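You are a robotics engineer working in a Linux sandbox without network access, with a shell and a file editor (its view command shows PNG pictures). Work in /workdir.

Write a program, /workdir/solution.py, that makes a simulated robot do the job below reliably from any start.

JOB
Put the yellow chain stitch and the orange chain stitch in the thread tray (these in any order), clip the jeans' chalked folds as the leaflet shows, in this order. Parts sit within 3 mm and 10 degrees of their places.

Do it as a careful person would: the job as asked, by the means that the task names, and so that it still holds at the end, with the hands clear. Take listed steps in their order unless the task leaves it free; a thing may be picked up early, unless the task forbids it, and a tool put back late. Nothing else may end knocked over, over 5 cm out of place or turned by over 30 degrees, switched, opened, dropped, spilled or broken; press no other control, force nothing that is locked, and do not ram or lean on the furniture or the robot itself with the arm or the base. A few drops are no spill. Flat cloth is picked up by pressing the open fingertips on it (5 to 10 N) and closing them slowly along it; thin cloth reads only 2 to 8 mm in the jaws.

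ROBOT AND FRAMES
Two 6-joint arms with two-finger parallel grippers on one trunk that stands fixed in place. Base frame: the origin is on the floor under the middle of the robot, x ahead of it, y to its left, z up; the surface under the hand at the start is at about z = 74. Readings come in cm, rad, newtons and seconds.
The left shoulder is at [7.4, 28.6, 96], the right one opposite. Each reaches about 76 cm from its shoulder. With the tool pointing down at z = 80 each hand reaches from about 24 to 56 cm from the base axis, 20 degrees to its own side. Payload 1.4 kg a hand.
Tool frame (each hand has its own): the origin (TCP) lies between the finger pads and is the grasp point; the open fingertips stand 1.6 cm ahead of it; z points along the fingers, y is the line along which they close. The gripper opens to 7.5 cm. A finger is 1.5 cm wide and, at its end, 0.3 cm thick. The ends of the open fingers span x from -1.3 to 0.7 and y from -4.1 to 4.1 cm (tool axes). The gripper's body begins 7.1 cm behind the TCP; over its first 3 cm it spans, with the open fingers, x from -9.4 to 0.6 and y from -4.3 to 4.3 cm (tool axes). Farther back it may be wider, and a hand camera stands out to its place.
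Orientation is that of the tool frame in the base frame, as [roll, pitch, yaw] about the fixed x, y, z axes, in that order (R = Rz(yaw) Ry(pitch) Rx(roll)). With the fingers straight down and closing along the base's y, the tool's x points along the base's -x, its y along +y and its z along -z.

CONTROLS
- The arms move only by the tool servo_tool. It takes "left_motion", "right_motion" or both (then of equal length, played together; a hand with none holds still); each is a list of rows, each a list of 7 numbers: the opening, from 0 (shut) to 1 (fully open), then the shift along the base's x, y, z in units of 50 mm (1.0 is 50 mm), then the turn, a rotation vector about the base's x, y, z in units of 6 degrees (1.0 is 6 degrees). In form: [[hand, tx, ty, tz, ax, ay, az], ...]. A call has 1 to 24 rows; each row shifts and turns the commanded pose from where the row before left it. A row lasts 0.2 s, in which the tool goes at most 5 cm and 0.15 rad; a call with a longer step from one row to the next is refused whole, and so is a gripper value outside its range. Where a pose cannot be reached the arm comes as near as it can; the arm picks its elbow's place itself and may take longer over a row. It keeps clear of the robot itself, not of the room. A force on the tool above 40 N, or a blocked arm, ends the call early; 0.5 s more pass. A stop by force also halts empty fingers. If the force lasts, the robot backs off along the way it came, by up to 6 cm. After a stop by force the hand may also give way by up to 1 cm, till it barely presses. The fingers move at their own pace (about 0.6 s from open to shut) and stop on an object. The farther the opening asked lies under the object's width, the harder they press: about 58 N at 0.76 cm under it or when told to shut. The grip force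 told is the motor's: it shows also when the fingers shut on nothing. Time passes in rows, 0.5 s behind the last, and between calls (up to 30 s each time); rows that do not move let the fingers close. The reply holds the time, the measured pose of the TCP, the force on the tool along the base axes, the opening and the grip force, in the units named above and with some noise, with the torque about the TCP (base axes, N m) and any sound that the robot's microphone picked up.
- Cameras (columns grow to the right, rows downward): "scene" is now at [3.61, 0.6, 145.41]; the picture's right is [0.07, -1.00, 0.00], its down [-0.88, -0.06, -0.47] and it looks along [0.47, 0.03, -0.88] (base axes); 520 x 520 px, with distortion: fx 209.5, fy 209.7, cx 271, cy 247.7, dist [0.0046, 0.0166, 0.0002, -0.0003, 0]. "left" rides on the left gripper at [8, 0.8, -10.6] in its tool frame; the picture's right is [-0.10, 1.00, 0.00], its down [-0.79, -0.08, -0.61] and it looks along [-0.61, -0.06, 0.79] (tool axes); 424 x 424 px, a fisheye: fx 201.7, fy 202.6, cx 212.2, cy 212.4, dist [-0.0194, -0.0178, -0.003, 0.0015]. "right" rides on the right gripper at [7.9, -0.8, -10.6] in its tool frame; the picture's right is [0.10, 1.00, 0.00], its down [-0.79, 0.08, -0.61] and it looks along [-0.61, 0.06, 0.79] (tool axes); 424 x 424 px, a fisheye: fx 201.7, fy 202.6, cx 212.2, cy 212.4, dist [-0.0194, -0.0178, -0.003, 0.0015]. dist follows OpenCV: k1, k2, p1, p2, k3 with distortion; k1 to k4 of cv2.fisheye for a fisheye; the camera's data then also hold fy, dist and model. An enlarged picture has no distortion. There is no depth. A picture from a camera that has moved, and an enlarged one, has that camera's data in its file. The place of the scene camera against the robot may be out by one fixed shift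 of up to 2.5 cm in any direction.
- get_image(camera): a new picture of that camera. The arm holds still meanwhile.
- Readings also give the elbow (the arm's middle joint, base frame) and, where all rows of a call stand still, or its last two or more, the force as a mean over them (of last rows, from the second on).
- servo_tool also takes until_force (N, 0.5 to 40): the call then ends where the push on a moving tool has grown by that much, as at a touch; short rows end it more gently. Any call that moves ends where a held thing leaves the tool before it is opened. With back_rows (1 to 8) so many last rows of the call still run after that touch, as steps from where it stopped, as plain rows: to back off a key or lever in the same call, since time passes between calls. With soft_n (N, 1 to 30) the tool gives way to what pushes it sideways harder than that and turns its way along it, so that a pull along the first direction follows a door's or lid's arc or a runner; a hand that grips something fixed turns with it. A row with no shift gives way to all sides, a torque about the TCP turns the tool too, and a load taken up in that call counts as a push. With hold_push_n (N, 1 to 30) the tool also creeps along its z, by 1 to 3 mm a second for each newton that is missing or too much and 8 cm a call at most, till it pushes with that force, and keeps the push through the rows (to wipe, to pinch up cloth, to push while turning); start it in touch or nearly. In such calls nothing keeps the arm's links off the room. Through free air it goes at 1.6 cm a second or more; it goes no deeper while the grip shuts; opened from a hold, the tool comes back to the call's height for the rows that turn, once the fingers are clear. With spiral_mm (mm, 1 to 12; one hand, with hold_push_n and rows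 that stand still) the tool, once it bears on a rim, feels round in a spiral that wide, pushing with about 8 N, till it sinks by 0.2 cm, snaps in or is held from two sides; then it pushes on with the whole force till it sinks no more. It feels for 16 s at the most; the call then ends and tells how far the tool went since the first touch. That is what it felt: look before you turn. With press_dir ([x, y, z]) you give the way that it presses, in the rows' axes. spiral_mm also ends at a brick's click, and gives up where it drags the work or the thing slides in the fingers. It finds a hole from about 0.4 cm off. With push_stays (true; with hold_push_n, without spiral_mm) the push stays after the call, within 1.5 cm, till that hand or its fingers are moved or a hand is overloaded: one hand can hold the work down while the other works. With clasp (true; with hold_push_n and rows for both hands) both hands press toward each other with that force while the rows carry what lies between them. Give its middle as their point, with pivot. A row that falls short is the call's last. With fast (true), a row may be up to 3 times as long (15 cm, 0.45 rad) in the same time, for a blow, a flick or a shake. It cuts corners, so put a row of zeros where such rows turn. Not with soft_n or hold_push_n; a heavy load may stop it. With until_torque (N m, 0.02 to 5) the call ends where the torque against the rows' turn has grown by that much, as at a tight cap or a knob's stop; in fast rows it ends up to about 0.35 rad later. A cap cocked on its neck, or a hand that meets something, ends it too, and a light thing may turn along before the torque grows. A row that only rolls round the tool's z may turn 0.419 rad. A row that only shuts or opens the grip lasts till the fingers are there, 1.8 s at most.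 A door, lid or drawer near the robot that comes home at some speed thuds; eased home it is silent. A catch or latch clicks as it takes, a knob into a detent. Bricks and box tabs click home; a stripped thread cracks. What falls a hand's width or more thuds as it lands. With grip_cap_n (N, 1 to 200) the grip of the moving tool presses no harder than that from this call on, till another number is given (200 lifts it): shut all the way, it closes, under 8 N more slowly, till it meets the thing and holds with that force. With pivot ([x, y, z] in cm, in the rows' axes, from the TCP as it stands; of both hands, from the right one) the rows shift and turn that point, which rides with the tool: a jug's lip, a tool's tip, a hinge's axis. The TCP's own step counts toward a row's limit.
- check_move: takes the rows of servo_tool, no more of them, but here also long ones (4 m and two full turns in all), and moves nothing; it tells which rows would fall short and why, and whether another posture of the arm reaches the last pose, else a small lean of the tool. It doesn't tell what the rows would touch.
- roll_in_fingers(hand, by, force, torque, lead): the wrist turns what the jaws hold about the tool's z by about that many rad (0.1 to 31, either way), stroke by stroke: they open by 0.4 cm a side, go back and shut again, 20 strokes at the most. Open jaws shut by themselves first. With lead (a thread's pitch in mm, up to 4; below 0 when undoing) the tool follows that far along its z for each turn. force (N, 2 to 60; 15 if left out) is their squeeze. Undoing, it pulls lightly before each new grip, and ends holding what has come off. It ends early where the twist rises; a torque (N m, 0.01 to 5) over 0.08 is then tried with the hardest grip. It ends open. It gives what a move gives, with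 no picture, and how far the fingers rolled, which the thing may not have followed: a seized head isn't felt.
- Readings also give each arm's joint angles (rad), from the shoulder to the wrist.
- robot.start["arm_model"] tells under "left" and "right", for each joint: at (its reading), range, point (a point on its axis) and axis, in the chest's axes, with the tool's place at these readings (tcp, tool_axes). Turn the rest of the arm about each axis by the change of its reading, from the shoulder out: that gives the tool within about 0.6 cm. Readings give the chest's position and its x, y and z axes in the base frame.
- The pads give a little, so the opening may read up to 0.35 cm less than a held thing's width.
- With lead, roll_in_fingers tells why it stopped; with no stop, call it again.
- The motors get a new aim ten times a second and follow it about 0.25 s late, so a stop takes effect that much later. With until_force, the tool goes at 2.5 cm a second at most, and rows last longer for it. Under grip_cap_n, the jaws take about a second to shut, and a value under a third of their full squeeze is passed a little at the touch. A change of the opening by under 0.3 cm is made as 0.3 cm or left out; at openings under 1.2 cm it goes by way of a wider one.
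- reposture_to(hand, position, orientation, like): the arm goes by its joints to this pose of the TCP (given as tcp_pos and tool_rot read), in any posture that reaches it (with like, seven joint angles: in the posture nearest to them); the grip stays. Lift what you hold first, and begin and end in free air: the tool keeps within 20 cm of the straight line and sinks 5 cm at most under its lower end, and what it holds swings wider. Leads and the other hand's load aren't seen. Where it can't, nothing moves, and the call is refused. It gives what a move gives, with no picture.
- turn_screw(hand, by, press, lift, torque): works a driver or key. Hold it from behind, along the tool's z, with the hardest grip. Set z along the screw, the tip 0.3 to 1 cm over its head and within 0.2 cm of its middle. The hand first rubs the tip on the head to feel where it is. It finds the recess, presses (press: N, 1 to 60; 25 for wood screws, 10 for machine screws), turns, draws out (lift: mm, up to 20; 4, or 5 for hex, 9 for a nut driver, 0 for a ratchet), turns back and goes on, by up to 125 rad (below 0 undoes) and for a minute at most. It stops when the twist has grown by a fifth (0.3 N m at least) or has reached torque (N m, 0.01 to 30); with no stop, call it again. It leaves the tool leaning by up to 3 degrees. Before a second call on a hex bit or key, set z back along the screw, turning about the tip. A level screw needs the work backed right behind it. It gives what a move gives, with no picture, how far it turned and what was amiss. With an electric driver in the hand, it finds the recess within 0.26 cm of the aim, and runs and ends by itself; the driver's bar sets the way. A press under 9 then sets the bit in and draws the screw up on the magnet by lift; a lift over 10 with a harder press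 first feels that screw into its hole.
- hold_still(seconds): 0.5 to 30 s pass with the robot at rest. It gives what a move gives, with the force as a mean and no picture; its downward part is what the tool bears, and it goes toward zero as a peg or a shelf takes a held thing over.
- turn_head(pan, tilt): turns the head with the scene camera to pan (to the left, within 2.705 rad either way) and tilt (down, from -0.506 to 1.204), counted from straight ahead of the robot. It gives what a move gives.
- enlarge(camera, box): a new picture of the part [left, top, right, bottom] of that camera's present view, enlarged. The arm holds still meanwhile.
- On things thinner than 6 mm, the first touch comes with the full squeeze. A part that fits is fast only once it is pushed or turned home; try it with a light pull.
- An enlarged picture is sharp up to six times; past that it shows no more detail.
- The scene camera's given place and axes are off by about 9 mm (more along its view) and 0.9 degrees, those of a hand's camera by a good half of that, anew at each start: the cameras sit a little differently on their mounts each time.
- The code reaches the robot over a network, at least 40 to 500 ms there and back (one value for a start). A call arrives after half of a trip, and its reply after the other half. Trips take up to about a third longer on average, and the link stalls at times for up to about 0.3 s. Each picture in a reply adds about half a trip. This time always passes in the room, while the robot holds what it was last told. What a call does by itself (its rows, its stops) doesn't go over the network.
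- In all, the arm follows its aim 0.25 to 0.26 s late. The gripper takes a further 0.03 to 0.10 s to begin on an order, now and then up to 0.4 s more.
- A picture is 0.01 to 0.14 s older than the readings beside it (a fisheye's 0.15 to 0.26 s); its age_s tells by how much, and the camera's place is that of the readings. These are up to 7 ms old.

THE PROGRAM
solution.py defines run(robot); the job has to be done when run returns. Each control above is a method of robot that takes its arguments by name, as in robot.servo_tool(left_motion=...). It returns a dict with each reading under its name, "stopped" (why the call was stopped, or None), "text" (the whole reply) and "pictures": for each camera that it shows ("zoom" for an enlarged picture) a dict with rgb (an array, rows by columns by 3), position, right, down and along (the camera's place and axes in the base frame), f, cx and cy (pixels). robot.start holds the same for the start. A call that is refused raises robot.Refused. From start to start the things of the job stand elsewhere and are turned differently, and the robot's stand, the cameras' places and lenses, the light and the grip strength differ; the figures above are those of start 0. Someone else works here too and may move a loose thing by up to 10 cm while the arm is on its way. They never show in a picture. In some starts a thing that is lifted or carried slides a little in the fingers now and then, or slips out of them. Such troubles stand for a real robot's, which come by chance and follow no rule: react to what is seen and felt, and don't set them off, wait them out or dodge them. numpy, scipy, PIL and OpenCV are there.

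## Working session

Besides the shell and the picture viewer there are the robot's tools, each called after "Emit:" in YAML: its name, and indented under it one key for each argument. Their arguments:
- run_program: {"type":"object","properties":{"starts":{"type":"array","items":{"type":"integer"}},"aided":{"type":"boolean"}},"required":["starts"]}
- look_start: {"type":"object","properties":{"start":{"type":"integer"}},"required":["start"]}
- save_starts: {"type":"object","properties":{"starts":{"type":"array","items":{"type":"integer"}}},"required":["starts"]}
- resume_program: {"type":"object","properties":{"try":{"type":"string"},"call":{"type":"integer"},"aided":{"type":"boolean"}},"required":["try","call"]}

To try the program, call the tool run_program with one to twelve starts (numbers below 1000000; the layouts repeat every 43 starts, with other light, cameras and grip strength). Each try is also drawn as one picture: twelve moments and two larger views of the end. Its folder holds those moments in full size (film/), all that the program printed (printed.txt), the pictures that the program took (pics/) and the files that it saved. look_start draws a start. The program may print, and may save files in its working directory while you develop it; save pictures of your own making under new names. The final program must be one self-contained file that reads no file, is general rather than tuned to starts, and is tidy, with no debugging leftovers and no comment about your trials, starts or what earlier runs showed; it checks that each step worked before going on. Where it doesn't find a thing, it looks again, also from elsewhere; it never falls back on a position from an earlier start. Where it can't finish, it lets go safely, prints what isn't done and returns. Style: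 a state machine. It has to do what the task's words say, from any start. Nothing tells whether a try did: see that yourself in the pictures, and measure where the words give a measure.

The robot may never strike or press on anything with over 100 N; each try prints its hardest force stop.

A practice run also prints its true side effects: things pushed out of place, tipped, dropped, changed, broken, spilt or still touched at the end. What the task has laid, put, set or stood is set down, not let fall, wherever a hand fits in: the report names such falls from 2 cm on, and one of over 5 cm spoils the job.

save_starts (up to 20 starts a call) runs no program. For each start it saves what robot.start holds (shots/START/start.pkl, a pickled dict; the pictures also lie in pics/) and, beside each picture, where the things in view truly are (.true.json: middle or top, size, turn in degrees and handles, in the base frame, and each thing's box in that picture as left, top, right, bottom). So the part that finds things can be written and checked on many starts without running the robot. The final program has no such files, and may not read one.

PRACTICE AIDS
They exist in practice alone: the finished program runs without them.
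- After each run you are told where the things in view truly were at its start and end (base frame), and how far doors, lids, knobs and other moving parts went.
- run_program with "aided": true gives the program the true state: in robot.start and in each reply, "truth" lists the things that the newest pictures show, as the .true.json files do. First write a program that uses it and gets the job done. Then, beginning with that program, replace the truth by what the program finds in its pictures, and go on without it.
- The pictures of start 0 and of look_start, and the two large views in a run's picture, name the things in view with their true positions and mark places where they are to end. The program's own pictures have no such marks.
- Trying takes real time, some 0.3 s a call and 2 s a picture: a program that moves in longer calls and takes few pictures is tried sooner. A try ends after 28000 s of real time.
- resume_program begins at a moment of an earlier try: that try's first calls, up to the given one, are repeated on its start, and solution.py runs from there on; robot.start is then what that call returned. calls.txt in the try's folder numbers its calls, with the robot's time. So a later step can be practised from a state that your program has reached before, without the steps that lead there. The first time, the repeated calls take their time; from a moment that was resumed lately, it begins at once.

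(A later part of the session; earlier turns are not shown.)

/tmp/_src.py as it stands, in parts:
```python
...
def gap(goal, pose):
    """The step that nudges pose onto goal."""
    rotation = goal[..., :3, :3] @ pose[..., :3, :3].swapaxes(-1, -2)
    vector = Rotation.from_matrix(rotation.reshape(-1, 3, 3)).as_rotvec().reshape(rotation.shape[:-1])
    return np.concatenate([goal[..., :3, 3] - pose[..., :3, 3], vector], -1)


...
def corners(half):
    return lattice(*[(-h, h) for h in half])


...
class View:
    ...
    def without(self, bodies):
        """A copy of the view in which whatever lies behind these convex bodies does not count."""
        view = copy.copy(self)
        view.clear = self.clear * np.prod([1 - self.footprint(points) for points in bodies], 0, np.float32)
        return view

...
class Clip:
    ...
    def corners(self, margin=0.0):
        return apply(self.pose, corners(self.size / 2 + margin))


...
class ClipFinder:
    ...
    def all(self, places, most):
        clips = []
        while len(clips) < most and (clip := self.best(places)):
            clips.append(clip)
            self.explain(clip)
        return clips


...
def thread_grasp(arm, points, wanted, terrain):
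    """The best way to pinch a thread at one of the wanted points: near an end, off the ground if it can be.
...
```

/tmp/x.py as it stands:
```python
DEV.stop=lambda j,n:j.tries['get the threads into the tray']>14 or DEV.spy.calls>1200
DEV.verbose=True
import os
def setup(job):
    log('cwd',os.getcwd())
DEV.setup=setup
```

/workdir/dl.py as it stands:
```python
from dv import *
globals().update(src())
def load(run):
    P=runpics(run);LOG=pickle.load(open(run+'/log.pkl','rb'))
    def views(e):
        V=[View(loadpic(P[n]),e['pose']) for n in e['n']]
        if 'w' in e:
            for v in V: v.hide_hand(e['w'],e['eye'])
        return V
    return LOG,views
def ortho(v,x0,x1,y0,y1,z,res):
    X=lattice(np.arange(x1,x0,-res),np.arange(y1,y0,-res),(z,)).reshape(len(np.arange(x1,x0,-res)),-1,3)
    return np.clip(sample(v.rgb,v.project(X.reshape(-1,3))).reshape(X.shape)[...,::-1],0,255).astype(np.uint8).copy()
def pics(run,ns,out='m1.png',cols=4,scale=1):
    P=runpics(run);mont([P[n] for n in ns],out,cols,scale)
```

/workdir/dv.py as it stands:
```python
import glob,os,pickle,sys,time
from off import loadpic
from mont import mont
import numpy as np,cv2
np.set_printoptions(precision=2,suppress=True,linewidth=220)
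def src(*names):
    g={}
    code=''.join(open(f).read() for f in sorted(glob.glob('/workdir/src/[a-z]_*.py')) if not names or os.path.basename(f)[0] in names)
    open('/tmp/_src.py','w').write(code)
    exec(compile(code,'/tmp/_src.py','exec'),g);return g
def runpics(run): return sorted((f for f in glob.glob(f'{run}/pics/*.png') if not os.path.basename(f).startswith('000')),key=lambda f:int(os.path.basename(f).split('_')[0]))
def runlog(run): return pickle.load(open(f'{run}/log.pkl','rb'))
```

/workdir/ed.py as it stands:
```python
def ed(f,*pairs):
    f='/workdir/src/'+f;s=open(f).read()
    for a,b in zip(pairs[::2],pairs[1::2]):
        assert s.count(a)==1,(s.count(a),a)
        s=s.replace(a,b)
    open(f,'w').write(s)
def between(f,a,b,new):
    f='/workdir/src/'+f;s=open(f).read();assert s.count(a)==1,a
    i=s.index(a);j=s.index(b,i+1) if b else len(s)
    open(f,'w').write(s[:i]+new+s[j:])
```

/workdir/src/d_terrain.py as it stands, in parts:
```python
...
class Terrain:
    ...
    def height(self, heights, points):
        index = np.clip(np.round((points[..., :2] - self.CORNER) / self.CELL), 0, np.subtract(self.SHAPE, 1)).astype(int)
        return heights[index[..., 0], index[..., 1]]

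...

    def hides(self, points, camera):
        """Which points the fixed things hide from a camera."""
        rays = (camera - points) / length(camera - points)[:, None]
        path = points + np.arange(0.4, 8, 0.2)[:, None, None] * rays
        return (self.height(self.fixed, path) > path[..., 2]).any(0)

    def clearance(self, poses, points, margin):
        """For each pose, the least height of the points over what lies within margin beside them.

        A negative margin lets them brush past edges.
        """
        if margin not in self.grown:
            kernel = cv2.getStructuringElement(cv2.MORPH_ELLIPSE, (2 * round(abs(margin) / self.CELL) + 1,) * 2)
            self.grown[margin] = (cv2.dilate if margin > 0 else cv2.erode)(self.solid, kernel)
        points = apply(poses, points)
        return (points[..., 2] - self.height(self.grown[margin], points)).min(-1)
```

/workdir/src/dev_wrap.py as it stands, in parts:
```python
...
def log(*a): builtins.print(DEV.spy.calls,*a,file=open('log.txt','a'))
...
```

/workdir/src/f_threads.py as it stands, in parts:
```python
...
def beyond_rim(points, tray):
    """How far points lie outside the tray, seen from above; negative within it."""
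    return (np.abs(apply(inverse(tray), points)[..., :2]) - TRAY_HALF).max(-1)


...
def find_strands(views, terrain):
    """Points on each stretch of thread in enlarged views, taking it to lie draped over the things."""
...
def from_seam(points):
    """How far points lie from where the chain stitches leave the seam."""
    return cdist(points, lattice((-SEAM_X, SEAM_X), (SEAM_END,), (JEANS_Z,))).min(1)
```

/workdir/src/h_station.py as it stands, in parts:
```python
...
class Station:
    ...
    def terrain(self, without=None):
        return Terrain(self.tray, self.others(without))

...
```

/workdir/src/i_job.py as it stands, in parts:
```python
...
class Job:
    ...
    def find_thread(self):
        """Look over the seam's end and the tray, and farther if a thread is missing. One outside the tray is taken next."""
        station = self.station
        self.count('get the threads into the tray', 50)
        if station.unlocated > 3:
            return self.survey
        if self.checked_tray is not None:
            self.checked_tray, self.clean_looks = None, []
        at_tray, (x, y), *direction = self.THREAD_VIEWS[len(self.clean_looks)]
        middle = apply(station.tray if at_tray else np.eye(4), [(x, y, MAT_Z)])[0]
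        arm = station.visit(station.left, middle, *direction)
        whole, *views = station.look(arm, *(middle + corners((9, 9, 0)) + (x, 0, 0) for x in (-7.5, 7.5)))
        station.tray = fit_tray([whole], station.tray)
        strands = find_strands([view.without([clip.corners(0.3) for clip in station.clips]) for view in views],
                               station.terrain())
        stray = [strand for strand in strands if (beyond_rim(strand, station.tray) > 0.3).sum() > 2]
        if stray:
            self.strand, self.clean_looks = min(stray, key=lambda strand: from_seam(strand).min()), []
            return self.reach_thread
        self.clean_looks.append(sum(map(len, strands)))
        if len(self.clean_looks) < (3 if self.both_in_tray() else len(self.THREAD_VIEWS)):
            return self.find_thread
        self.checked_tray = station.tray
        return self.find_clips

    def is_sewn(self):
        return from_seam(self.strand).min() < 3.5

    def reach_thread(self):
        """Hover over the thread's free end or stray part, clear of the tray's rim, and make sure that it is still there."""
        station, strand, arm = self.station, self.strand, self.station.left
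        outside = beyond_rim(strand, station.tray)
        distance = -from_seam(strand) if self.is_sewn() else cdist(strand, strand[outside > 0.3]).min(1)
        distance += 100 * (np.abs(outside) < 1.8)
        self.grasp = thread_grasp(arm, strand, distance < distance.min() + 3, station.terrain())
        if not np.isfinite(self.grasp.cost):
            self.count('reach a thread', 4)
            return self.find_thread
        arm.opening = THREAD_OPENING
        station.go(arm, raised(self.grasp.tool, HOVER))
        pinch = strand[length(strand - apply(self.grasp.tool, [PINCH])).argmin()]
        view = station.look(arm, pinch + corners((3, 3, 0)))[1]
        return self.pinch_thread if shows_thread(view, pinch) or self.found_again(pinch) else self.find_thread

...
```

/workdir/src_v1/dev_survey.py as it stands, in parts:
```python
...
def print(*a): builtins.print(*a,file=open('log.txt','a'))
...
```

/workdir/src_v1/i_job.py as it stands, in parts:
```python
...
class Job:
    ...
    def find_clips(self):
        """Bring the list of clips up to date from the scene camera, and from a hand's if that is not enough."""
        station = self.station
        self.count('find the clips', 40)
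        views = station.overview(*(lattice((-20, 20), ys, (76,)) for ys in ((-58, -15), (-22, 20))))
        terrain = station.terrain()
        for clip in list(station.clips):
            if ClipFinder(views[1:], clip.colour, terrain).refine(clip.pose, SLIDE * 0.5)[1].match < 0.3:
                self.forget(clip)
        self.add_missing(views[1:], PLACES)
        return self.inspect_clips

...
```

```bash
cd /workdir && cat > t41.py <<'EOF'
from dl import *
import sys
run,a,b=sys.argv[1],int(sys.argv[2]),int(sys.argv[3])
M=pickle.load(open(run+'/moves.pkl','rb'))
np.set_printoptions(precision=2,suppress=True,linewidth=250)
for m in M:
    if a<=m['call']<=b:
        g=gap(m['command'],m['read'])
        print(m['call'],m['state'][:8],m['n'],'true',m['true'][:3,3],'lead',g[:3],'rot',g[3:]*57.3,'F',np.array(m['F']).round(0),'q',np.array(m['q'])[[0,1,3,4,5,6]].round(3).tolist())
EOF
python t41.py runs/029_start91 326 413 | cut -c1-200; grep "look right" runs/029_start91/log.txt | cut -c1-150 | sed -n 1,22p
```

```text
326 grip_cli 2 true [  4.64 -24.98  79.5 ] lead [-0.09  0.01 -0.1 ] rot [ 0.05  0.24 -0.28] F [0. 1. 1.] q [-0.094, 0.667, 1.724, 0.368, 1.524, -0.136]
328 carry_cl 30 true [ 0.14 11.58 85.08] lead [-0.15  0.14 -0.27] rot [-0.29  0.53  0.24] F [-0. -1.  0.] q [0.637, 0.93, 0.991, 0.979, 1.241, -0.901]
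329 feed_cli 0 true [ 0.13 11.58 85.08] lead [0. 0. 0.] rot [0. 0. 0.] F [-0.  1.  1.] q [0.637, 0.93, 0.991, 0.979, 1.241, -0.901]
333 feed_cli 2 true [ 0.07 11.52 84.79] lead [-0.03  0.04  0.08] rot [ 0.14 -0.24 -0.01] F [-1.  0.  0.] q [0.641, 0.937, 0.981, 0.991, 1.232, -0.902]
334 feed_cli 2 true [ 0.06 11.61 84.44] lead [-0.08 -0.01 -0.02] rot [ 0.19 -0.16 -0.06] F [ 0. -0.  0.] q [0.642, 0.942, 0.99, 0.979, 1.232, -0.901]
335 feed_cli 2 true [-0.03 11.64 84.11] lead [-0.03 -0.04 -0.14] rot [ 0.   -0.08 -0.2 ] F [-0. -0.  4.] q [0.644, 0.941, 1.002, 0.965, 1.229, -0.904]
336 feed_cli 2 true [ 0.09 11.73 84.07] lead [-0.13 -0.14 -0.55] rot [-0.25  0.05 -0.27] F [ 0. -0.  3.] q [0.642, 0.941, 1.005, 0.958, 1.229, -0.904]
337 feed_cli 2 true [ 0.12 11.74 84.05] lead [-0.24 -0.21 -0.97] rot [-0.66  0.58 -0.23] F [1. 1. 7.] q [0.642, 0.934, 1.023, 0.941, 1.229, -0.904]
338 feed_cli 2 true [ 0.13 11.67 84.04] lead [-0.37 -0.21 -0.96] rot [-0.7   0.79 -0.02] F [-0. -0.  5.] q [0.642, 0.934, 1.021, 0.942, 1.229, -0.902]
339 feed_cli 2 true [ 0.1  11.71 84.04] lead [-0.46 -0.29 -0.96] rot [-0.92  1.14 -0.04] F [ 1. -0.  4.] q [0.642, 0.932, 1.025, 0.939, 1.229, -0.902]
340 feed_cli 2 true [ 0.11 11.72 84.04] lead [-0.57 -0.36 -0.97] rot [-0.83  1.16 -0.35] F [ 0. -1.  4.] q [0.642, 0.941, 1.009, 0.953, 1.227, -0.906]
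341 feed_cli 2 true [ 0.09 11.72 84.03] lead [-0.65 -0.42 -0.96] rot [-0.95  1.39 -0.34] F [2. 1. 1.] q [0.642, 0.939, 1.012, 0.951, 1.227, -0.906]
342 feed_cli 2 true [ 0.13 11.68 83.99] lead [-0.78 -0.43 -1.36] rot [-1.3   1.64 -0.08] F [-3. -2.  6.] q [0.642, 0.934, 1.023, 0.939, 1.227, -0.902]
343 back_off 5 true [ 0.03 11.58 85.27] lead [0.11 0.1  0.7 ] rot [ 0.64 -0.89 -0.16] F [ 0.  0. -1.] q [0.641, 0.944, 0.949, 1.023, 1.223, -0.908]
344 carry_cl 5 true [-0.06 11.62 84.47] lead [ 0.06 -0.01  0.29] rot [ 0.1  -0.38 -0.33] F [-2. -1.  0.] q [0.642, 0.946, 0.981, 0.991, 1.225, -0.908]
345 feed_cli 0 true [-0.06 11.61 84.48] lead [0. 0. 0.] rot [0. 0. 0.] F [-1. -0.  0.] q [0.642, 0.944, 0.981, 0.991, 1.225, -0.908]
349 feed_cli 2 true [-0.03 11.67 84.15] lead [ 0.03 -0.04 -0.11] rot [ 0.15 -0.15 -0.04] F [-1. -1. -1.] q [0.642, 0.953, 0.981, 0.984, 1.225, -0.908]
350 feed_cli 2 true [ 0.13 11.71 84.13] lead [-0.09 -0.08 -0.54] rot [-0.07  0.04 -0.01] F [1. 0. 4.] q [0.641, 0.951, 0.984, 0.976, 1.223, -0.908]
351 feed_cli 2 true [ 0.14 11.76 84.05] lead [-0.19 -0.17 -0.91] rot [-0.44  0.47  0.01] F [2. 1. 4.] q [0.641, 0.946, 0.997, 0.962, 1.223, -0.906]
352 feed_cli 2 true [ 0.11 11.79 84.06] lead [-0.26 -0.26 -0.91] rot [-0.57  0.86 -0.02] F [-2. -2.  1.] q [0.642, 0.942, 1.004, 0.955, 1.223, -0.906]
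353 feed_cli 2 true [ 0.12 11.76 84.06] lead [-0.35 -0.3  -0.91] rot [-0.84  1.12 -0.01] F [2. 2. 4.] q [0.642, 0.941, 1.009, 0.951, 1.223, -0.906]
354 feed_cli 2 true [ 0.13 11.74 84.06] lead [-0.46 -0.35 -0.91] rot [-1.09  1.34 -0.  ] F [1. 0. 4.] q [0.641, 0.939, 1.011, 0.949, 1.223, -0.906]
355 feed_cli 2 true [ 0.09 11.8  84.06] lead [-0.52 -0.47 -0.91] rot [-1.11  1.67  0.06] F [1. 0. 2.] q [0.642, 0.939, 1.011, 0.949, 1.225, -0.906]
356 feed_cli 2 true [ 0.09 11.77 84.07] lead [-0.6  -0.52 -0.92] rot [-1.15  1.67  0.06] F [ 0. -1.  1.] q [0.642, 0.942, 1.002, 0.958, 1.225, -0.906]
357 feed_cli 2 true [ 0.08 11.76 84.03] lead [-0.66 -0.58 -1.33] rot [-1.4   1.84 -0.07] F [2. 0. 4.] q [0.642, 0.941, 1.011, 0.951, 1.223, -0.906]
358 back_off 5 true [ 0.05 11.67 85.64] lead [0.03 0.09 0.38] rot [ 0.4  -0.26 -0.  ] F [9. 6. 0.] q [0.641, 0.937, 0.949, 1.025, 1.225, -0.909]
359 carry_cl 5 true [ 0.06 11.63 84.92] lead [-0.06 -0.09 -0.19] rot [0.26 0.09 0.03] F [4. 3. 0.] q [0.637, 0.923, 1.009, 0.965, 1.215, -0.901]
361 feed_cli 0 true [ 0.03 11.62 84.88] lead [0. 0. 0.] rot [0. 0. 0.] F [ 0.  1. -0.] q [0.637, 0.923, 1.011, 0.965, 1.215, -0.901]
365 feed_cli 2 true [-0.05 11.6  84.78] lead [0.03 0.02 0.07] rot [-0.16 -0.07 -0.04] F [ 1.  1. -0.] q [0.634, 0.923, 1.012, 0.965, 1.215, -0.902]
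366 feed_cli 2 true [-0.01 11.66 84.47] lead [ 0.03 -0.05 -0.07] rot [-0.21  0.07 -0.09] F [ 0. -1.  1.] q [0.635, 0.923, 1.023, 0.949, 1.215, -0.902]
367 feed_cli 2 true [ 0.01 11.66 84.07] lead [ 0.01 -0.09 -0.12] rot [-0.38  0.04 -0.02] F [1. 1. 1.] q [0.634, 0.927, 1.035, 0.934, 1.215, -0.902]
368 feed_cli 2 true [ 0.06 11.72 84.03] lead [-0.05 -0.19 -0.53] rot [-0.56  0.4  -0.13] F [-4. -1.  5.] q [0.635, 0.925, 1.04, 0.923, 1.215, -0.902]
369 feed_cli 2 true [ 0.06 11.71 84.03] lead [-0.12 -0.25 -0.97] rot [-0.97  0.81 -0.15] F [2. 1. 5.] q [0.634, 0.918, 1.056, 0.909, 1.211, -0.902]
370 feed_cli 2 true [ 0.06 11.76 83.99] lead [-0.2  -0.38 -1.38] rot [-1.23  1.01 -0.16] F [0. 0. 6.] q [0.635, 0.918, 1.058, 0.908, 1.211, -0.901]
371 back_off 5 true [-0.17 11.69 85.15] lead [0.24 0.07 0.84] rot [ 0.35 -0.52  0.1 ] F [-1.  0. -1.] q [0.635, 0.908, 1.026, 0.956, 1.211, -0.899]
372 carry_cl 5 true [-0.18 11.53 84.87] lead [ 0.18 -0.05 -0.13] rot [-0.09  0.1   0.13] F [2. 2. 1.] q [0.628, 0.897, 1.061, 0.925, 1.196, -0.901]
374 feed_cli 0 true [-0.19 11.53 84.84] lead [0. 0. 0.] rot [0. 0. 0.] F [ 0.  2. -0.] q [0.628, 0.897, 1.061, 0.925, 1.196, -0.901]
378 feed_cli 2 true [-0.09 11.54 84.79] lead [ 0.05 -0.    0.05] rot [ 0.04 -0.31 -0.12] F [-3. -1. -0.] q [0.628, 0.901, 1.056, 0.927, 1.196, -0.901]
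379 feed_cli 2 true [ 0.06 11.63 84.51] lead [-0.03 -0.1  -0.12] rot [-0.17 -0.13 -0.13] F [-1. -0.  1.] q [0.628, 0.904, 1.063, 0.913, 1.196, -0.901]
380 feed_cli 2 true [ 0.05 11.63 84.07] lead [-0.08 -0.14 -0.13] rot [-0.25  0.   -0.13] F [-0.  0. -0.] q [0.627, 0.908, 1.075, 0.897, 1.196, -0.902]
381 feed_cli 2 true [ 0.12 11.65 84.02] lead [-0.19 -0.2  -0.52] rot [-0.62  0.43 -0.16] F [1. 1. 3.] q [0.627, 0.904, 1.086, 0.883, 1.194, -0.902]
382 feed_cli 2 true [ 0.13 11.65 84.03] lead [-0.31 -0.26 -0.53] rot [-0.92  0.52 -0.16] F [-2. -0.  0.] q [0.625, 0.904, 1.084, 0.885, 1.19, -0.902]
383 feed_cli 2 true [ 0.12 11.65 84.03] lead [-0.41 -0.32 -0.53] rot [-1.06  0.76 -0.15] F [-1. -1.  2.] q [0.625, 0.904, 1.084, 0.885, 1.19, -0.902]
384 feed_cli 2 true [ 0.11 11.63 84.02] lead [-0.5  -0.37 -0.52] rot [-1.25  1.1  -0.15] F [2. 1. 2.] q [0.625, 0.901, 1.089, 0.88, 1.19, -0.902]
385 feed_cli 2 true [ 0.11 11.58 84.04] lead [-0.6  -0.37 -0.54] rot [-1.31  1.01 -0.23] F [1. 2. 3.] q [0.623, 0.906, 1.08, 0.89, 1.187, -0.904]
386 feed_cli 2 true [ 0.1  11.61 84.01] lead [-0.67 -0.45 -0.96] rot [-1.63  1.3  -0.1 ] F [3. 1. 5.] q [0.623, 0.904, 1.087, 0.883, 1.185, -0.904]
387 back_off 5 true [ 0.01 11.52 85.04] lead [0.1  0.09 0.97] rot [ 0.52 -0.72 -0.18] F [ 0.  0. -1.] q [0.623, 0.908, 1.035, 0.948, 1.183, -0.909]
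388 carry_cl 5 true [ 0.23 11.5  84.58] lead [-0.23 -0.03  0.14] rot [-0.07  0.03 -0.31] F [ 1. -0.  1.] q [0.618, 0.902, 1.066, 0.909, 1.178, -0.913]
389 feed_cli 0 true [ 0.23 11.5  84.57] lead [0. 0. 0.] rot [0. 0. 0.] F [ 0.  0. -0.] q [0.618, 0.902, 1.066, 0.909, 1.178, -0.913]
393 feed_cli 2 true [ 0.04 11.45 84.38] lead [0.02 0.02 0.19] rot [0.03 0.06 0.11] F [ 1. -1. -1.] q [0.62, 0.902, 1.073, 0.906, 1.175, -0.913]
394 feed_cli 2 true [ 0.01 11.43 84.08] lead [0.03 0.05 0.04] rot [-0.08  0.09  0.13] F [ 0.  0. -0.] q [0.62, 0.902, 1.087, 0.894, 1.175, -0.913]
395 feed_cli 2 true [ 0.11 11.53 84.04] lead [-0.07 -0.03 -0.37] rot [-0.34  0.38  0.18] F [2. 1. 1.] q [0.62, 0.901, 1.091, 0.881, 1.175, -0.911]
396 feed_cli 2 true [ 0.23 11.57 83.51] lead [-0.27 -0.11 -0.28] rot [-0.48  0.91 -0.02] F [-1. -1.  0.] q [0.62, 0.906, 1.105, 0.859, 1.175, -0.916]
397 feed_cli 2 true [ 0.21 11.58 83.46] lead [-0.43 -0.18 -0.23] rot [-0.74  1.29 -0.07] F [-1. -1. -0.] q [0.62, 0.906, 1.107, 0.857, 1.175, -0.916]
398 feed_cli 2 true [ 0.18 11.56 83.39] lead [-0.57 -0.22 -0.17] rot [-0.6   1.5   0.01] F [-1. -1. -0.] q [0.62, 0.911, 1.1, 0.864, 1.176, -0.916]
399 feed_cli 2 true [ 0.16 11.57 83.24] lead [-0.69 -0.27 -0.01] rot [-0.72  1.9  -0.01] F [2. 1. 0.] q [0.621, 0.909, 1.108, 0.853, 1.176, -0.916]
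400 feed_cli 2 true [ 0.19 11.52 83.23] lead [-0.85 -0.27  0.  ] rot [-0.95  2.07 -0.02] F [ 1.  1. -0.] q [0.618, 0.909, 1.108, 0.855, 1.175, -0.92]
401 set_clip 0 true [ 0.19 11.52 83.23] lead [0. 0. 0.] rot [0. 0. 0.] F [ 1.  1. -0.] q [0.618, 0.909, 1.108, 0.855, 1.175, -0.92]
405 set_clip 2 true [ 0.16 11.55 83.12] lead [ 0.03  0.04 -0.34] rot [ 0.09 -0.04  0.06] F [ 1.  0. -0.] q [0.62, 0.909, 1.112, 0.85, 1.173, -0.918]
406 set_clip 2 true [ 0.15 11.56 82.87] lead [ 0.04  0.07 -0.54] rot [ 0.1  -0.07  0.1 ] F [-0. -0.  0.] q [0.62, 0.913, 1.119, 0.841, 1.173, -0.918]
407 set_clip 2 true [ 0.14 11.58 82.36] lead [ 0.05  0.08 -0.48] rot [ 0.21 -0.09  0.07] F [2. 1. 2.] q [0.62, 0.92, 1.126, 0.827, 1.173, -0.92]
408 set_clip 2 true [ 0.12 11.56 82.12] lead [ 0.07  0.13 -0.63] rot [ 0.18 -0.11  0.15] F [-5. -4.  2.] q [0.62, 0.922, 1.133, 0.819, 1.173, -0.918]
409 set_clip 2 true [ 0.12 11.58 82.14] lead [ 0.07  0.14 -0.8 ] rot [ 0.23 -0.13  0.18] F [1. 0. 2.] q [0.62, 0.922, 1.133, 0.819, 1.173, -0.918]
410 set_clip 2 true [ 0.12 11.58 82.13] lead [ 0.07  0.16 -0.96] rot [ 0.27 -0.15  0.2 ] F [1. 0. 3.] q [0.62, 0.922, 1.133, 0.817, 1.173, -0.918]
411 set_clip 2 true [ 0.12 11.58 82.12] lead [ 0.07  0.18 -1.11] rot [ 0.3  -0.16  0.22] F [1. 1. 4.] q [0.62, 0.922, 1.133, 0.817, 1.173, -0.916]
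412 set_clip 2 true [ 0.14 11.57 82.17] lead [ 0.05  0.19 -0.38] rot [ 0.3  -0.16  0.33] F [-3. -2. -1.] q [0.62, 0.922, 1.131, 0.82, 1.173, -0.918]
413 release_ 2 true [-0.17 11.5  81.93] lead [ 0.36  0.26 -0.14] rot [ 0.59 -0.77  0.3 ] F [-0. -1.  0.] q [0.621, 0.922, 1.14, 0.822, 1.173, -0.913]
13   look right pics [5, 6] OK pred [-0.93  0.88  0.1   0.76 -2.47 -1.14] tries 1
18   look right pics [8, 9] OK pred [ 0.4  -0.53  0.    0.09  0.44  0.4 ] tries 4
24   look right pics [11, 12] OK pred [-0.15  0.09 -0.04 -0.18 -0.27  0.15] tries 1
28   look right pics [13, 14] OK pred [-0.11 -0.12  0.02 -0.13 -0.08 -0.4 ] tries 1
264   look right pics [92, 93, 94] OK pred [-0.01  0.03  0.   -0.12  0.07 -0.04] tries 1
269   look right pics [95, 96, 97] OK pred [-0.09  0.07 -0.08  0.18  0.12  0.25] tries 1
274   look right pics [98, 99, 100] OK pred [ 0.05  0.02  0.01  0.06 -0.03 -0.1 ] tries 1
278   look right pics [101, 102] OK pred [ 0.05  0.14 -0.07  0.2  -0.06  0.21] tries 1
282   look right pics [103, 104] OK pred [-0.05  0.12 -0.03  0.   -0.04  0.17] tries 1
286   look right pics [105, 106] OK pred [-0.08 -0.14 -0.04  0.06  0.04 -0.23] tries 1
290   look right pics [107, 108] OK pred [-0.03 -0.07  0.05 -0.02  0.05 -0.04] tries 1
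299   look right pics [112, 113] OK pred [ 0.03 -0.04  0.05 -0.26  0.03  0.02] tries 1
303   look right pics [114, 115] OK pred [-0.02  0.07  0.05  0.02  0.03  0.16] tries 1
320   look right pics [119, 120] OK pred [ 0.06 -0.02 -0.03 -0.16 -0.03 -0.15] tries 1
324   look right pics [121, 122] OK pred [-0.03  0.05  0.04 -0.   -0.09  0.13] tries 1
331   look right pics [123, 124] OK pred [ 0.14 -0.21 -0.07 -0.63 -0.22 -0.1 ] tries 1
347   look right pics [126, 127] OK pred [-0.02  0.02  0.03 -0.08 -0.01  0.02] tries 1
363   look right pics [129, 130] OK pred [-0.1   0.12 -0.04  0.04 -0.02  0.16] tries 1
376   look right pics [132, 133] OK pred [ 0.05  0.01 -0.01  0.04  0.08  0.01] tries 1
391   look right pics [135, 136] OK pred [-0.02 -0.04  0.   -0.01 -0.06 -0.07] tries 1
403   look right pics [138, 139] FAILED pred [0. 0. 0. 0. 0. 0.] tries 7
418   look right pics [141, 142] OK pred [ 0.06 -0.11 -0.01 -0.08 -0.03 -0.15] tries 1
```

```bash
cd /workdir && python - <<'EOF'
import pickle
L=pickle.load(open('runs/029_start91/log.pkl','rb'));last=None
for e in L:
    for t in e['truth']:
        if 'jeans' in t['name']:
            k=(t['centre'],t['yaw'],t['tilt'],t.get('size'))
            if k!=last: print(e['call'],e['state'],k);last=k
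EOF
grep -v "look \|held\|overview" runs/029_start91/log.txt | sed -n 5,95p | grep -v "lay_thread\|grip 3.2\|lift_thread" | cut -c1-210
```

```text
9 survey ([45.5, -10.5, 77.2], -90.0, 0, [33.0, 30.7, 4.7])
49 find_thread t=70
54   tray [ 0.01 29.91 -0.27]
54   strands n62 out62 [-3.4 11.3 75.2]..[-1.  16.5 78.4] n61 out61 [ 1.  11.3 75.2]..[ 3.4 16.5 78.4]
54 reach_thread t=76
58   grasp left [-3.11 16.37 77.16] h-83 t38 w 0.0 cost -3.3 cpu 0.3
58 pinch_thread t=80
61   grip 0 -> 0.0 [-3.1  16.26 77.19] h-83 t38
61 pull_thread t=84
63   DROP thread at [-0.6  34.27 80.64]
66   EXC Blocked('injected')
66 recover t=96
74 find_thread t=122
79   strands n130 out65 [-5.5 16.6 75. ]..[-0.  30.4 77.1] n60 out60 [ 1.  11.3 75.2]..[ 3.4 16.5 78.4]
79 reach_thread t=128
83   grasp left [ 3.11 16.35 77.15] h-98 t37 w 0.0 cost -2.9 cpu 0.3
83 pinch_thread t=132
88   grip 0 -> 0.0 [ 2.99 16.43 76.63] h-97 t38
88 pull_thread t=139
90   FAKE tray [ 0.76 35.77  0.  ]
95   tray [-0.04 29.85  0.52]
103 find_thread t=182
108   strands n35 out0 [-11.   28.7  75.4]..[-7.3 30.4 75.4] n131 out66 [-5.5 16.6 75. ]..[-0.  30.2 77.1]
108 reach_thread t=188
113   grasp left [-0.77 17.75 76.55] h74 t-0 w 0.0 cost 0.2 cpu 0.4
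113 pinch_thread t=199
117   grip 0 -> 0.0 [-0.72 17.7  76.56] h74 t-0
118   DROP thread at [ 0.08 19.59 85.25]
121   EXC Blocked('injected')
121 recover t=212
129 find_thread t=237
134   strands n32 out0 [-11.4  28.7  75.4]..[-7.6 30.2 75.4] n200 out111 [ 0.2 11.3 75. ]..[ 6.6 29.6 78.4]
134 reach_thread t=243
139   grasp left [ 3.63 27.21 76.95] h82 t-0 w 0.0 cost -0.0 cpu 0.5
139 pinch_thread t=255
143   grip 0 -> 0.0 [ 3.8  27.23 76.92] h82 t-0
143 pull_thread t=260
152 find_thread t=291
157   strands n32 out0 [-11.4  28.8  75.4]..[-7.6 30.6 75.4] n128 out128 [-4.6 11.  76.9]..[ 0.5 15.8 78.4] n43 out0 [-0.6 28.5 75.4]..[ 6.7 30.  75.4]
157 reach_thread t=297
161   grasp left [-1.05 14.75 79.46] h-83 t15 w 0.0 cost -3.6 cpu 0.4
161 pinch_thread t=301
167   grip 0 -> 0.46 [-0.34 14.69 79.26] h-83 t16
167 let_go t=313
168   grip 1.8599999999999999 -> 1.85 [-0.56 14.79 79.19] h-83 t16
169 find_thread t=316
175   strands n31 out0 [-11.4  28.8  75.4]..[-7.6 30.4 75.4] n135 out135 [-4.4 10.1 75.8]..[ 0.7 16.4 78.4] n40 out0 [-0.2 28.5 75.4]..[ 6.4 29.7 75.4] n30 out30 [ 0.9 12.  77.8]..[ 1.5 14.9 78.4]
175 reach_thread t=320
179   grasp left [-0.98 14.99 79.46] h-88 t15 w 0.0 cost -3.3 cpu 0.4
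179 pinch_thread t=323
182   grip 0 -> 0.37 [-0.45 14.85 79.35] h-88 t16
182 let_go t=332
183   grip 1.77 -> 1.79 [-0.69 15.02 79.32] h-88 t16
184 find_thread t=335
189   strands n30 out0 [-11.4  28.8  75.4]..[-7.6 30.3 75.4] n168 out168 [-4.5 10.5 75.4]..[ 1.4 16.6 78.4] n43 out0 [-0.2 28.5 75.4]..[ 6.9 29.7 75.4]
189 reach_thread t=338
193   grasp left [-0.95 14.89 79.42] h-106 t7 w 0.0 cost -3.7 cpu 0.4
193 pinch_thread t=342
200   grip 0 -> 0.65 [-0.38 14.67 79.46] h-106 t7
200 let_go t=355
201   grip 2.05 -> 2.04 [-0.9  14.95 79.25] h-106 t7
202 find_thread t=358
207   strands n31 out0 [-11.4  28.8  75.4]..[-7.6 30.4 75.4] n132 out132 [-7.2 15.3 75. ]..[ 0.5 18.3 77.9] n37 out0 [ 0.1 28.5 75.4]..[ 6.2 29.6 75.4]
207 reach_thread t=361
211   grasp left [-0.38 17.01 76.62] h-123 t38 w 0.0 cost -2.6 cpu 0.6
211 pinch_thread t=367
214   grip 0 -> 0.0 [-0.15 16.76 76.69] h-124 t38
223 find_thread t=399
228   strands n75 out0 [-11.4  28.   75.4]..[-6.1 30.6 75.4] n43 out0 [-0.5 28.5 75.4]..[ 6.7 29.9 75.4]
228 find_thread t=405
233   strands n293 out0 [-10.6  28.   75.4]..[10.4 34.9 77.1]
233 find_thread t=409
239   strands n74 out0 [-11.4  28.   75.4]..[-5.3 31.7 75.4] n70 out0 [-3.9 28.5 75.4]..[ 8.2 31.5 75.4] n33 out0 [-0.2 30.  75.4]..[ 3.  34.1 75.8]
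239 find_thread t=420
245   strands n27 out0 [ 0.4 30.3 75.4]..[ 2.3 33.8 75.4]Traceback (most recent call last):
  File "<stdin>", line 6, in <module>
KeyError: 'yaw'
```

```bash
cd /workdir && python -c "
from dl import *
pics('runs/029_start91',[124,125,136,137,139,140,141,142],'m1.png',4,1)"
```

```text
(no output)
```

View /workdir/m1.png

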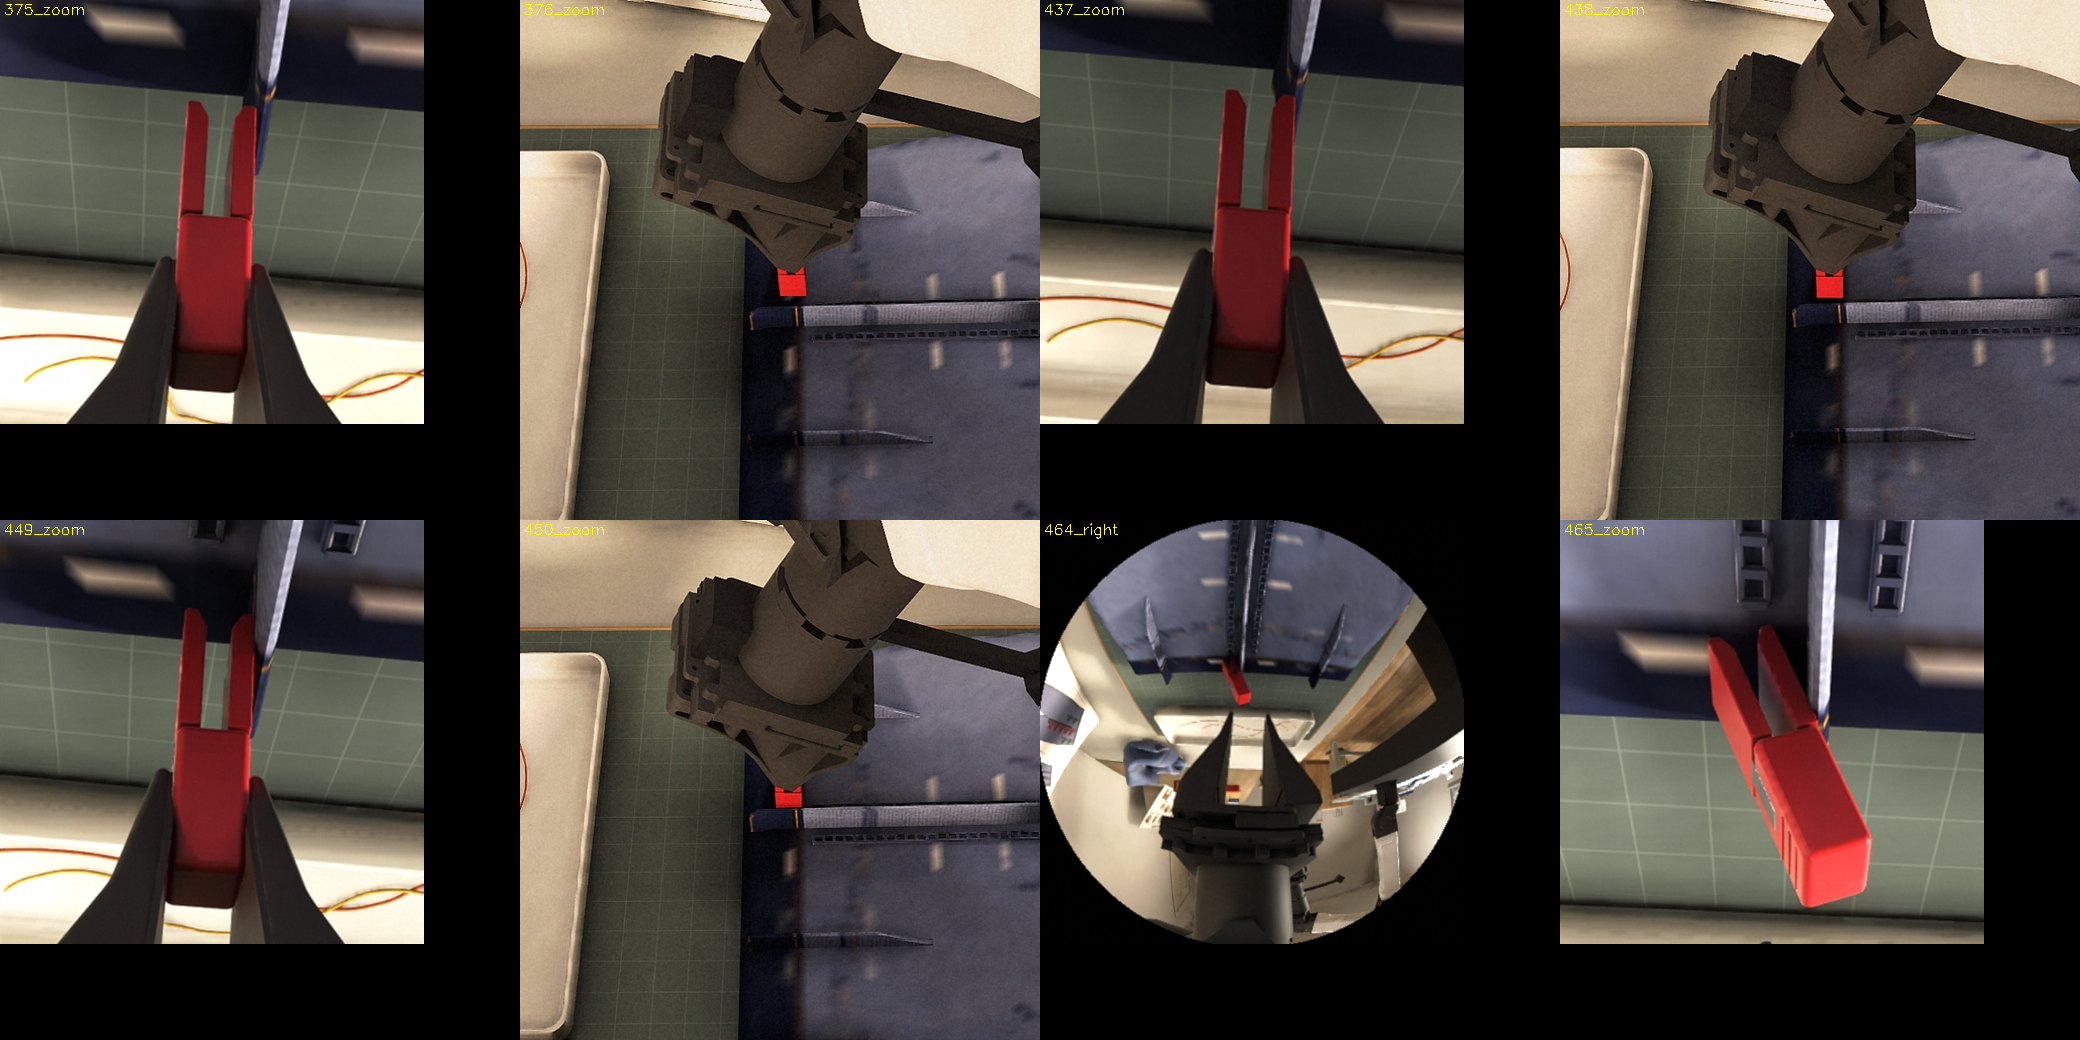

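```bash
cd /workdir && python - <<'EOF'
import pickle,glob,numpy as np
for d in sorted(glob.glob('runs/0[12]*')):
    try: L=pickle.load(open(d+'/log.pkl','rb'))
    except Exception as e: continue
    seq=[]
    for e in L:
        for t in e.get('truth') or []:
            if 'padded' in t['name'] and 'yaw' in t:
                k=(tuple(t['centre']),t['yaw'])
                if not seq or k!=seq[-1][2]: seq.append((e['call'],e['state'],k))
    if len(seq)>1: print(d,seq)
print('done')
L=pickle.load(open('runs/029_start91/log.pkl','rb'))
print([t for t in L[-1]['truth'] if 'jeans' in t['name'] or 'board' in t['name']])
print({t['name'] for e in L for t in e['truth']})
EOF
```

```text
Traceback (most recent call last):
  File "<stdin>", line 7, in <module>
AttributeError: 'tuple' object has no attribute 'get'
```

```bash
cd /workdir && python - <<'EOF'
import pickle,glob,numpy as np
n=0
for d in sorted(glob.glob('runs/0[12]*')):
    try: L=pickle.load(open(d+'/log.pkl','rb'))
    except Exception as e: continue
    seq=[]
    for e in L:
        if not isinstance(e,dict): continue
        for t in e.get('truth') or []:
            if 'padded' in t['name'] and 'yaw' in t:
                k=(tuple(t['centre']),t['yaw'])
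                if not seq or k!=seq[-1][2]: seq.append((e['call'],e['state'],k))
    n+=len(seq)>0
    if len(seq)>1: print(d,seq)
print('done',n)
L=pickle.load(open('runs/029_start91/log.pkl','rb'))
print({t['name'] for e in L for t in e['truth']})
EOF
grep -v "look \|held\|overview" runs/029_start89/log.txt | awk '$1>120 && $1<240' | grep -v "lay_thread\|grip 3.2\|lift_thread" | cut -c1-210
```

```text
125 find_thread t=269
130   strands n89 out0 [-10.3  28.3  75.4]..[ 3.7 30.5 75.4] n120 out79 [ 0.  15.3 75. ]..[ 4.7 29.1 77.8] n44 out44 [ 1.1 11.3 77.5]..[ 1.7 15.3 78.4]
130 reach_thread t=276
135   grasp left [ 1.12 12.2  79.35] h55 t-0 w 0.0 cost -2.0 cpu 0.2
135 find_thread t=288
141   strands n213 out84 [-10.2  15.3  75. ]..[ 4.7 30.2 77.8]
141 reach_thread t=299
146   grasp left [-0.07 16.34 77.02] h64 t-0 w 0.0 cost -5.7 cpu 0.4
146 pinch_thread t=312
150   grip 0 -> 0.0 [-0.06 16.31 76.92] h64 t-0
159 find_thread t=349
165   strands n210 out75 [-10.4  15.3  75. ]..[ 4.5 30.4 77.8] n50 out50 [ 1.  11.3 77.4]..[ 1.9 15.2 78.4]
165 reach_thread t=357
171   grasp left [ 1.12 12.18 79.35] h48 t-0 w 0.0 cost -1.8 cpu 0.3
171 pinch_thread t=370
175   EXC Blocked('the hand stayed behind')
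175 recover t=378
175 let_go t=378
176   grip 1.4 -> 1.4 [ 1.21 12.26 81.16] h48 t-0
178   EXC Blocked('the hand stayed behind')
178 recover t=382
178 let_go t=382
179 find_thread t=384
185   strands n280 out148 [-10.4   8.5  75. ]..[ 4.7 30.2 78.4] n33 out33 [ 1.  12.3 77.8]..[ 2.1 14.4 78.4]
185 reach_thread t=394
190   grasp left [-9.71 28.54 76.95] h-41 t-0 w 0.0 cost -0.0 cpu 0.3
190 pinch_thread t=403
194   grip 0 -> 0.0 [-9.67 28.55 76.99] h-41 t0
194 pull_thread t=410
203 find_thread t=444
208   strands n28 out0 [-9.8 27.5 75.4]..[-6.8 30.2 75.4] n126 out81 [-0.1 15.3 75. ]..[ 5.  29.  77.8] n47 out47 [ 1.7 10.3 77.8]..[ 3.2 14.9 77.8]
208 reach_thread t=451
212   grasp left [ 3.19 13.6  79.35] h-104 t-0 w 0.0 cost -0.0 cpu 0.3
212 pinch_thread t=456
216   grip 0 -> 0.0 [ 3.3  13.62 79.35] h-104 t-0
216 pull_thread t=463
228 find_thread t=507
233   strands n143 out0 [-11.2  25.5  75.4]..[ 6.2 30.2 76.3]
233 find_thread t=513
239   tray [ 0.44 30.52 -0.87]
239   strands n277 out0 [-11.1  25.6  75.4]..[ 8.5 33.9 75.9]
239 find_thread t=521Traceback (most recent call last):
  File "<stdin>", line 12, in <module>
KeyError: 'call'
```

```bash
cd /workdir && python - <<'EOF'
import pickle,glob,numpy as np
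n=0
for d in sorted(glob.glob('runs/0[12]*')):
    try: L=pickle.load(open(d+'/log.pkl','rb'))
    except Exception as e: continue
    seq=[]
    for e in L:
        if not isinstance(e,dict): continue
        for t in e.get('truth') or []:
            if 'padded' in t['name'] and 'yaw' in t:
                k=(tuple(t['centre']),t['yaw'])
                if not seq or k!=seq[-1][2]: seq.append((e.get('call'),e.get('state'),k))
    n+=len(seq)>0
    if len(seq)>1: print(d,seq)
print('done',n)
EOF
```

```text
runs/024_start12 [(14, 'survey', ((50.5, 9.5, 77.2), -90.0)), (474, 'check_clip', ((50.3, 9.5, 77.2), -89.0)), (525, 'feed_clip', ((50.2, 9.5, 77.2), -89.0)), (798, 'check_clip', ((50.2, 9.5, 77.2), -88.0))]
runs/029_start91 [(9, 'survey', ((45.5, -10.5, 77.2), -90.0)), (175, 'find_thread', ((45.4, -10.5, 77.2), -90.0)), (189, 'find_thread', ((45.4, -10.5, 77.2), -89.0)), (207, 'find_thread', ((45.3, -10.5, 77.2), -89.0))]
done 76
```

```bash
cd /workdir && cat > /tmp/e3.py <<'EOF'
from ed import *
ed('d_terrain.py',
"""    def hides(self""","""    def near_ridge(self, points):
        \"\"\"Which points lie so near a fold, a rim or a clip that fingers closing there might catch it.\"\"\"
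        return self.height(cv2.distanceTransform(np.uint8(self.solid == self.ground), cv2.DIST_L2, 5), points) * self.CELL < 2

    def hides(self""",
"A negative margin lets them brush past edges.","A negative margin lets them brush past the ground's edges.",
"""            self.grown[margin] = (cv2.dilate if margin > 0 else cv2.erode)(self.solid, kernel)
""","""            self.grown[margin] = (cv2.dilate(self.solid, kernel) if margin > 0 else
                                  np.where(self.solid > self.ground, self.solid, cv2.erode(self.ground, kernel)))
""")
ed('i_job.py',
"""        strands = find_strands([view.without([clip.corners(0.3) for clip in station.clips]) for view in views],
                               station.terrain())
""","""        terrain = station.terrain()
        strands = find_strands([view.without([clip.corners(0.3) for clip in station.clips]) for view in views], terrain)
""",
"""            self.strand, self.clean_looks = min(stray, key=lambda strand: from_seam(strand).min()), []
""","""            self.strand = min(stray, key=lambda strand: (terrain.near_ridge(strand).all(), from_seam(strand).min()))
            self.clean_looks = []
""",
"""Hover over the thread's free end or stray part, clear of the tray's rim, and make sure that it is still there.""",
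"""Hover over the thread's free end or stray part, and make sure that it is still there.""",
"""        outside = beyond_rim(strand, station.tray)
        distance = -from_seam(strand) if self.is_sewn() else cdist(strand, strand[outside > 0.3]).min(1)
        distance += 100 * (np.abs(outside) < 1.8)
        self.grasp = thread_grasp(arm, strand, distance < distance.min() + 3, station.terrain())
""","""        terrain, outside = station.terrain(), strand[beyond_rim(strand, station.tray) > 0.3]
        distance = (-from_seam(strand) if self.is_sewn() else cdist(strand, outside).min(1)) + 100 * terrain.near_ridge(strand)
        self.grasp = thread_grasp(arm, strand, distance < distance.min() + 3, terrain)
""")
EOF
python /tmp/e3.py && ./build.sh "$(cat /tmp/x.py)" && cat t3[0-9].py | head -0; for s in 86 87 88 89 90 92 93; do grep "strands" runs/029_start$s/log.txt | tail -3 | cut -c1-140; echo; done; grep -h "FAILED" -B3 runs/029_start{86,87,89,90,92}/log.txt | grep "t=\|FAILED" | cut -c1-100
```

```text
1868 solution.py
188   strands n35 out0 [-9.8 28.5 75.4]..[-6.6 30.7 75.4] n71 out0 [-2.9 29.6 75.4]..[ 6.2 34.3 75.4]
193   strands
198   strands n269 out0 [-11.4  25.3  75.4]..[ 6.6 34.5 76.3]

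236   strands n71 out0 [ 1.1 27.3 75.4]..[ 5.  34.9 75.4]
241   strands
247   strands n143 out0 [-10.9  27.8  75.4]..[-2.3 32.5 75.4] n136 out0 [ 0.1 27.  75.4]..[ 6.5 35.  75.4]

235   strands n41 out0 [-3.7 31.5 75.4]..[ 2.7 33.8 75.4] n21 out0 [ 0.  29.6 75.4]..[ 2.7 31.  75.4]
240   strands
245   strands n269 out0 [-12.1  26.8  75.4]..[10.8 35.  76.4]

252   strands n29 out0 [-1.3 30.7 75.4]..[ 3.8 31.5 75.4]
257   strands
262   strands n271 out0 [-10.5  25.7  75.4]..[ 8.5 33.9 75.9]

155   strands n53 out0 [-4.7 31.2 75.4]..[ 2.4 35.1 75.9] n32 out0 [ 3.  27.8 75.4]..[ 7.  29.2 75.4] n18 out0 [ 3.  31.  75.4]..[ 5.1 32.5 
160   strands
165   strands n256 out0 [-10.4  28.2  75.4]..[ 9.  34.7 75.4] n43 out0 [ 3.  27.8 75.4]..[ 6.7 30.6 75.4]

207   strands
212   strands
217   strands n215 out0 [-10.4  28.6  75.4]..[ 5.2 33.2 75.4]

155   strands
160   strands
165   strands n184 out0 [-9.2 28.  75.4]..[ 8.8 35.3 76.3]

123 recover t=242
123 lift_thread t=242
127   look left pics [43] FAILED pred [0. 0. 0. 0. 0. 0.] tries 7
153 pull_thread t=298
155 lift_thread t=306
160   look left pics [54] FAILED pred [0. 0. 0. 0. 0. 0.] tries 7
219 find_thread t=415
224   look left pics [70, 71, 72] FAILED pred [0. 0. 0. 0. 0. 0.] tries 7
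194 pull_thread t=410
195 lift_thread t=416
199   look left pics [65] FAILED pred [0. 0. 0. 0. 0. 0.] tries 7
216 pull_thread t=463
218 lift_thread t=472
224   look left pics [71] FAILED pred [0. 0. 0. 0. 0. 0.] tries 7
349 set_clip t=721
353   look right pics [126, 127] FAILED pred [0. 0. 0. 0. 0. 0.] tries 7
33   look left pics [15, 16] FAILED pred [0. 0. 0. 0. 0. 0.] tries 6
18   look right pics [8, 9] FAILED pred [0. 0. 0. 0. 0. 0.] tries 6
236 inspect_clips t=455
240   look right pics [91, 92] FAILED pred [0. 0. 0. 0. 0. 0.] tries 7
```

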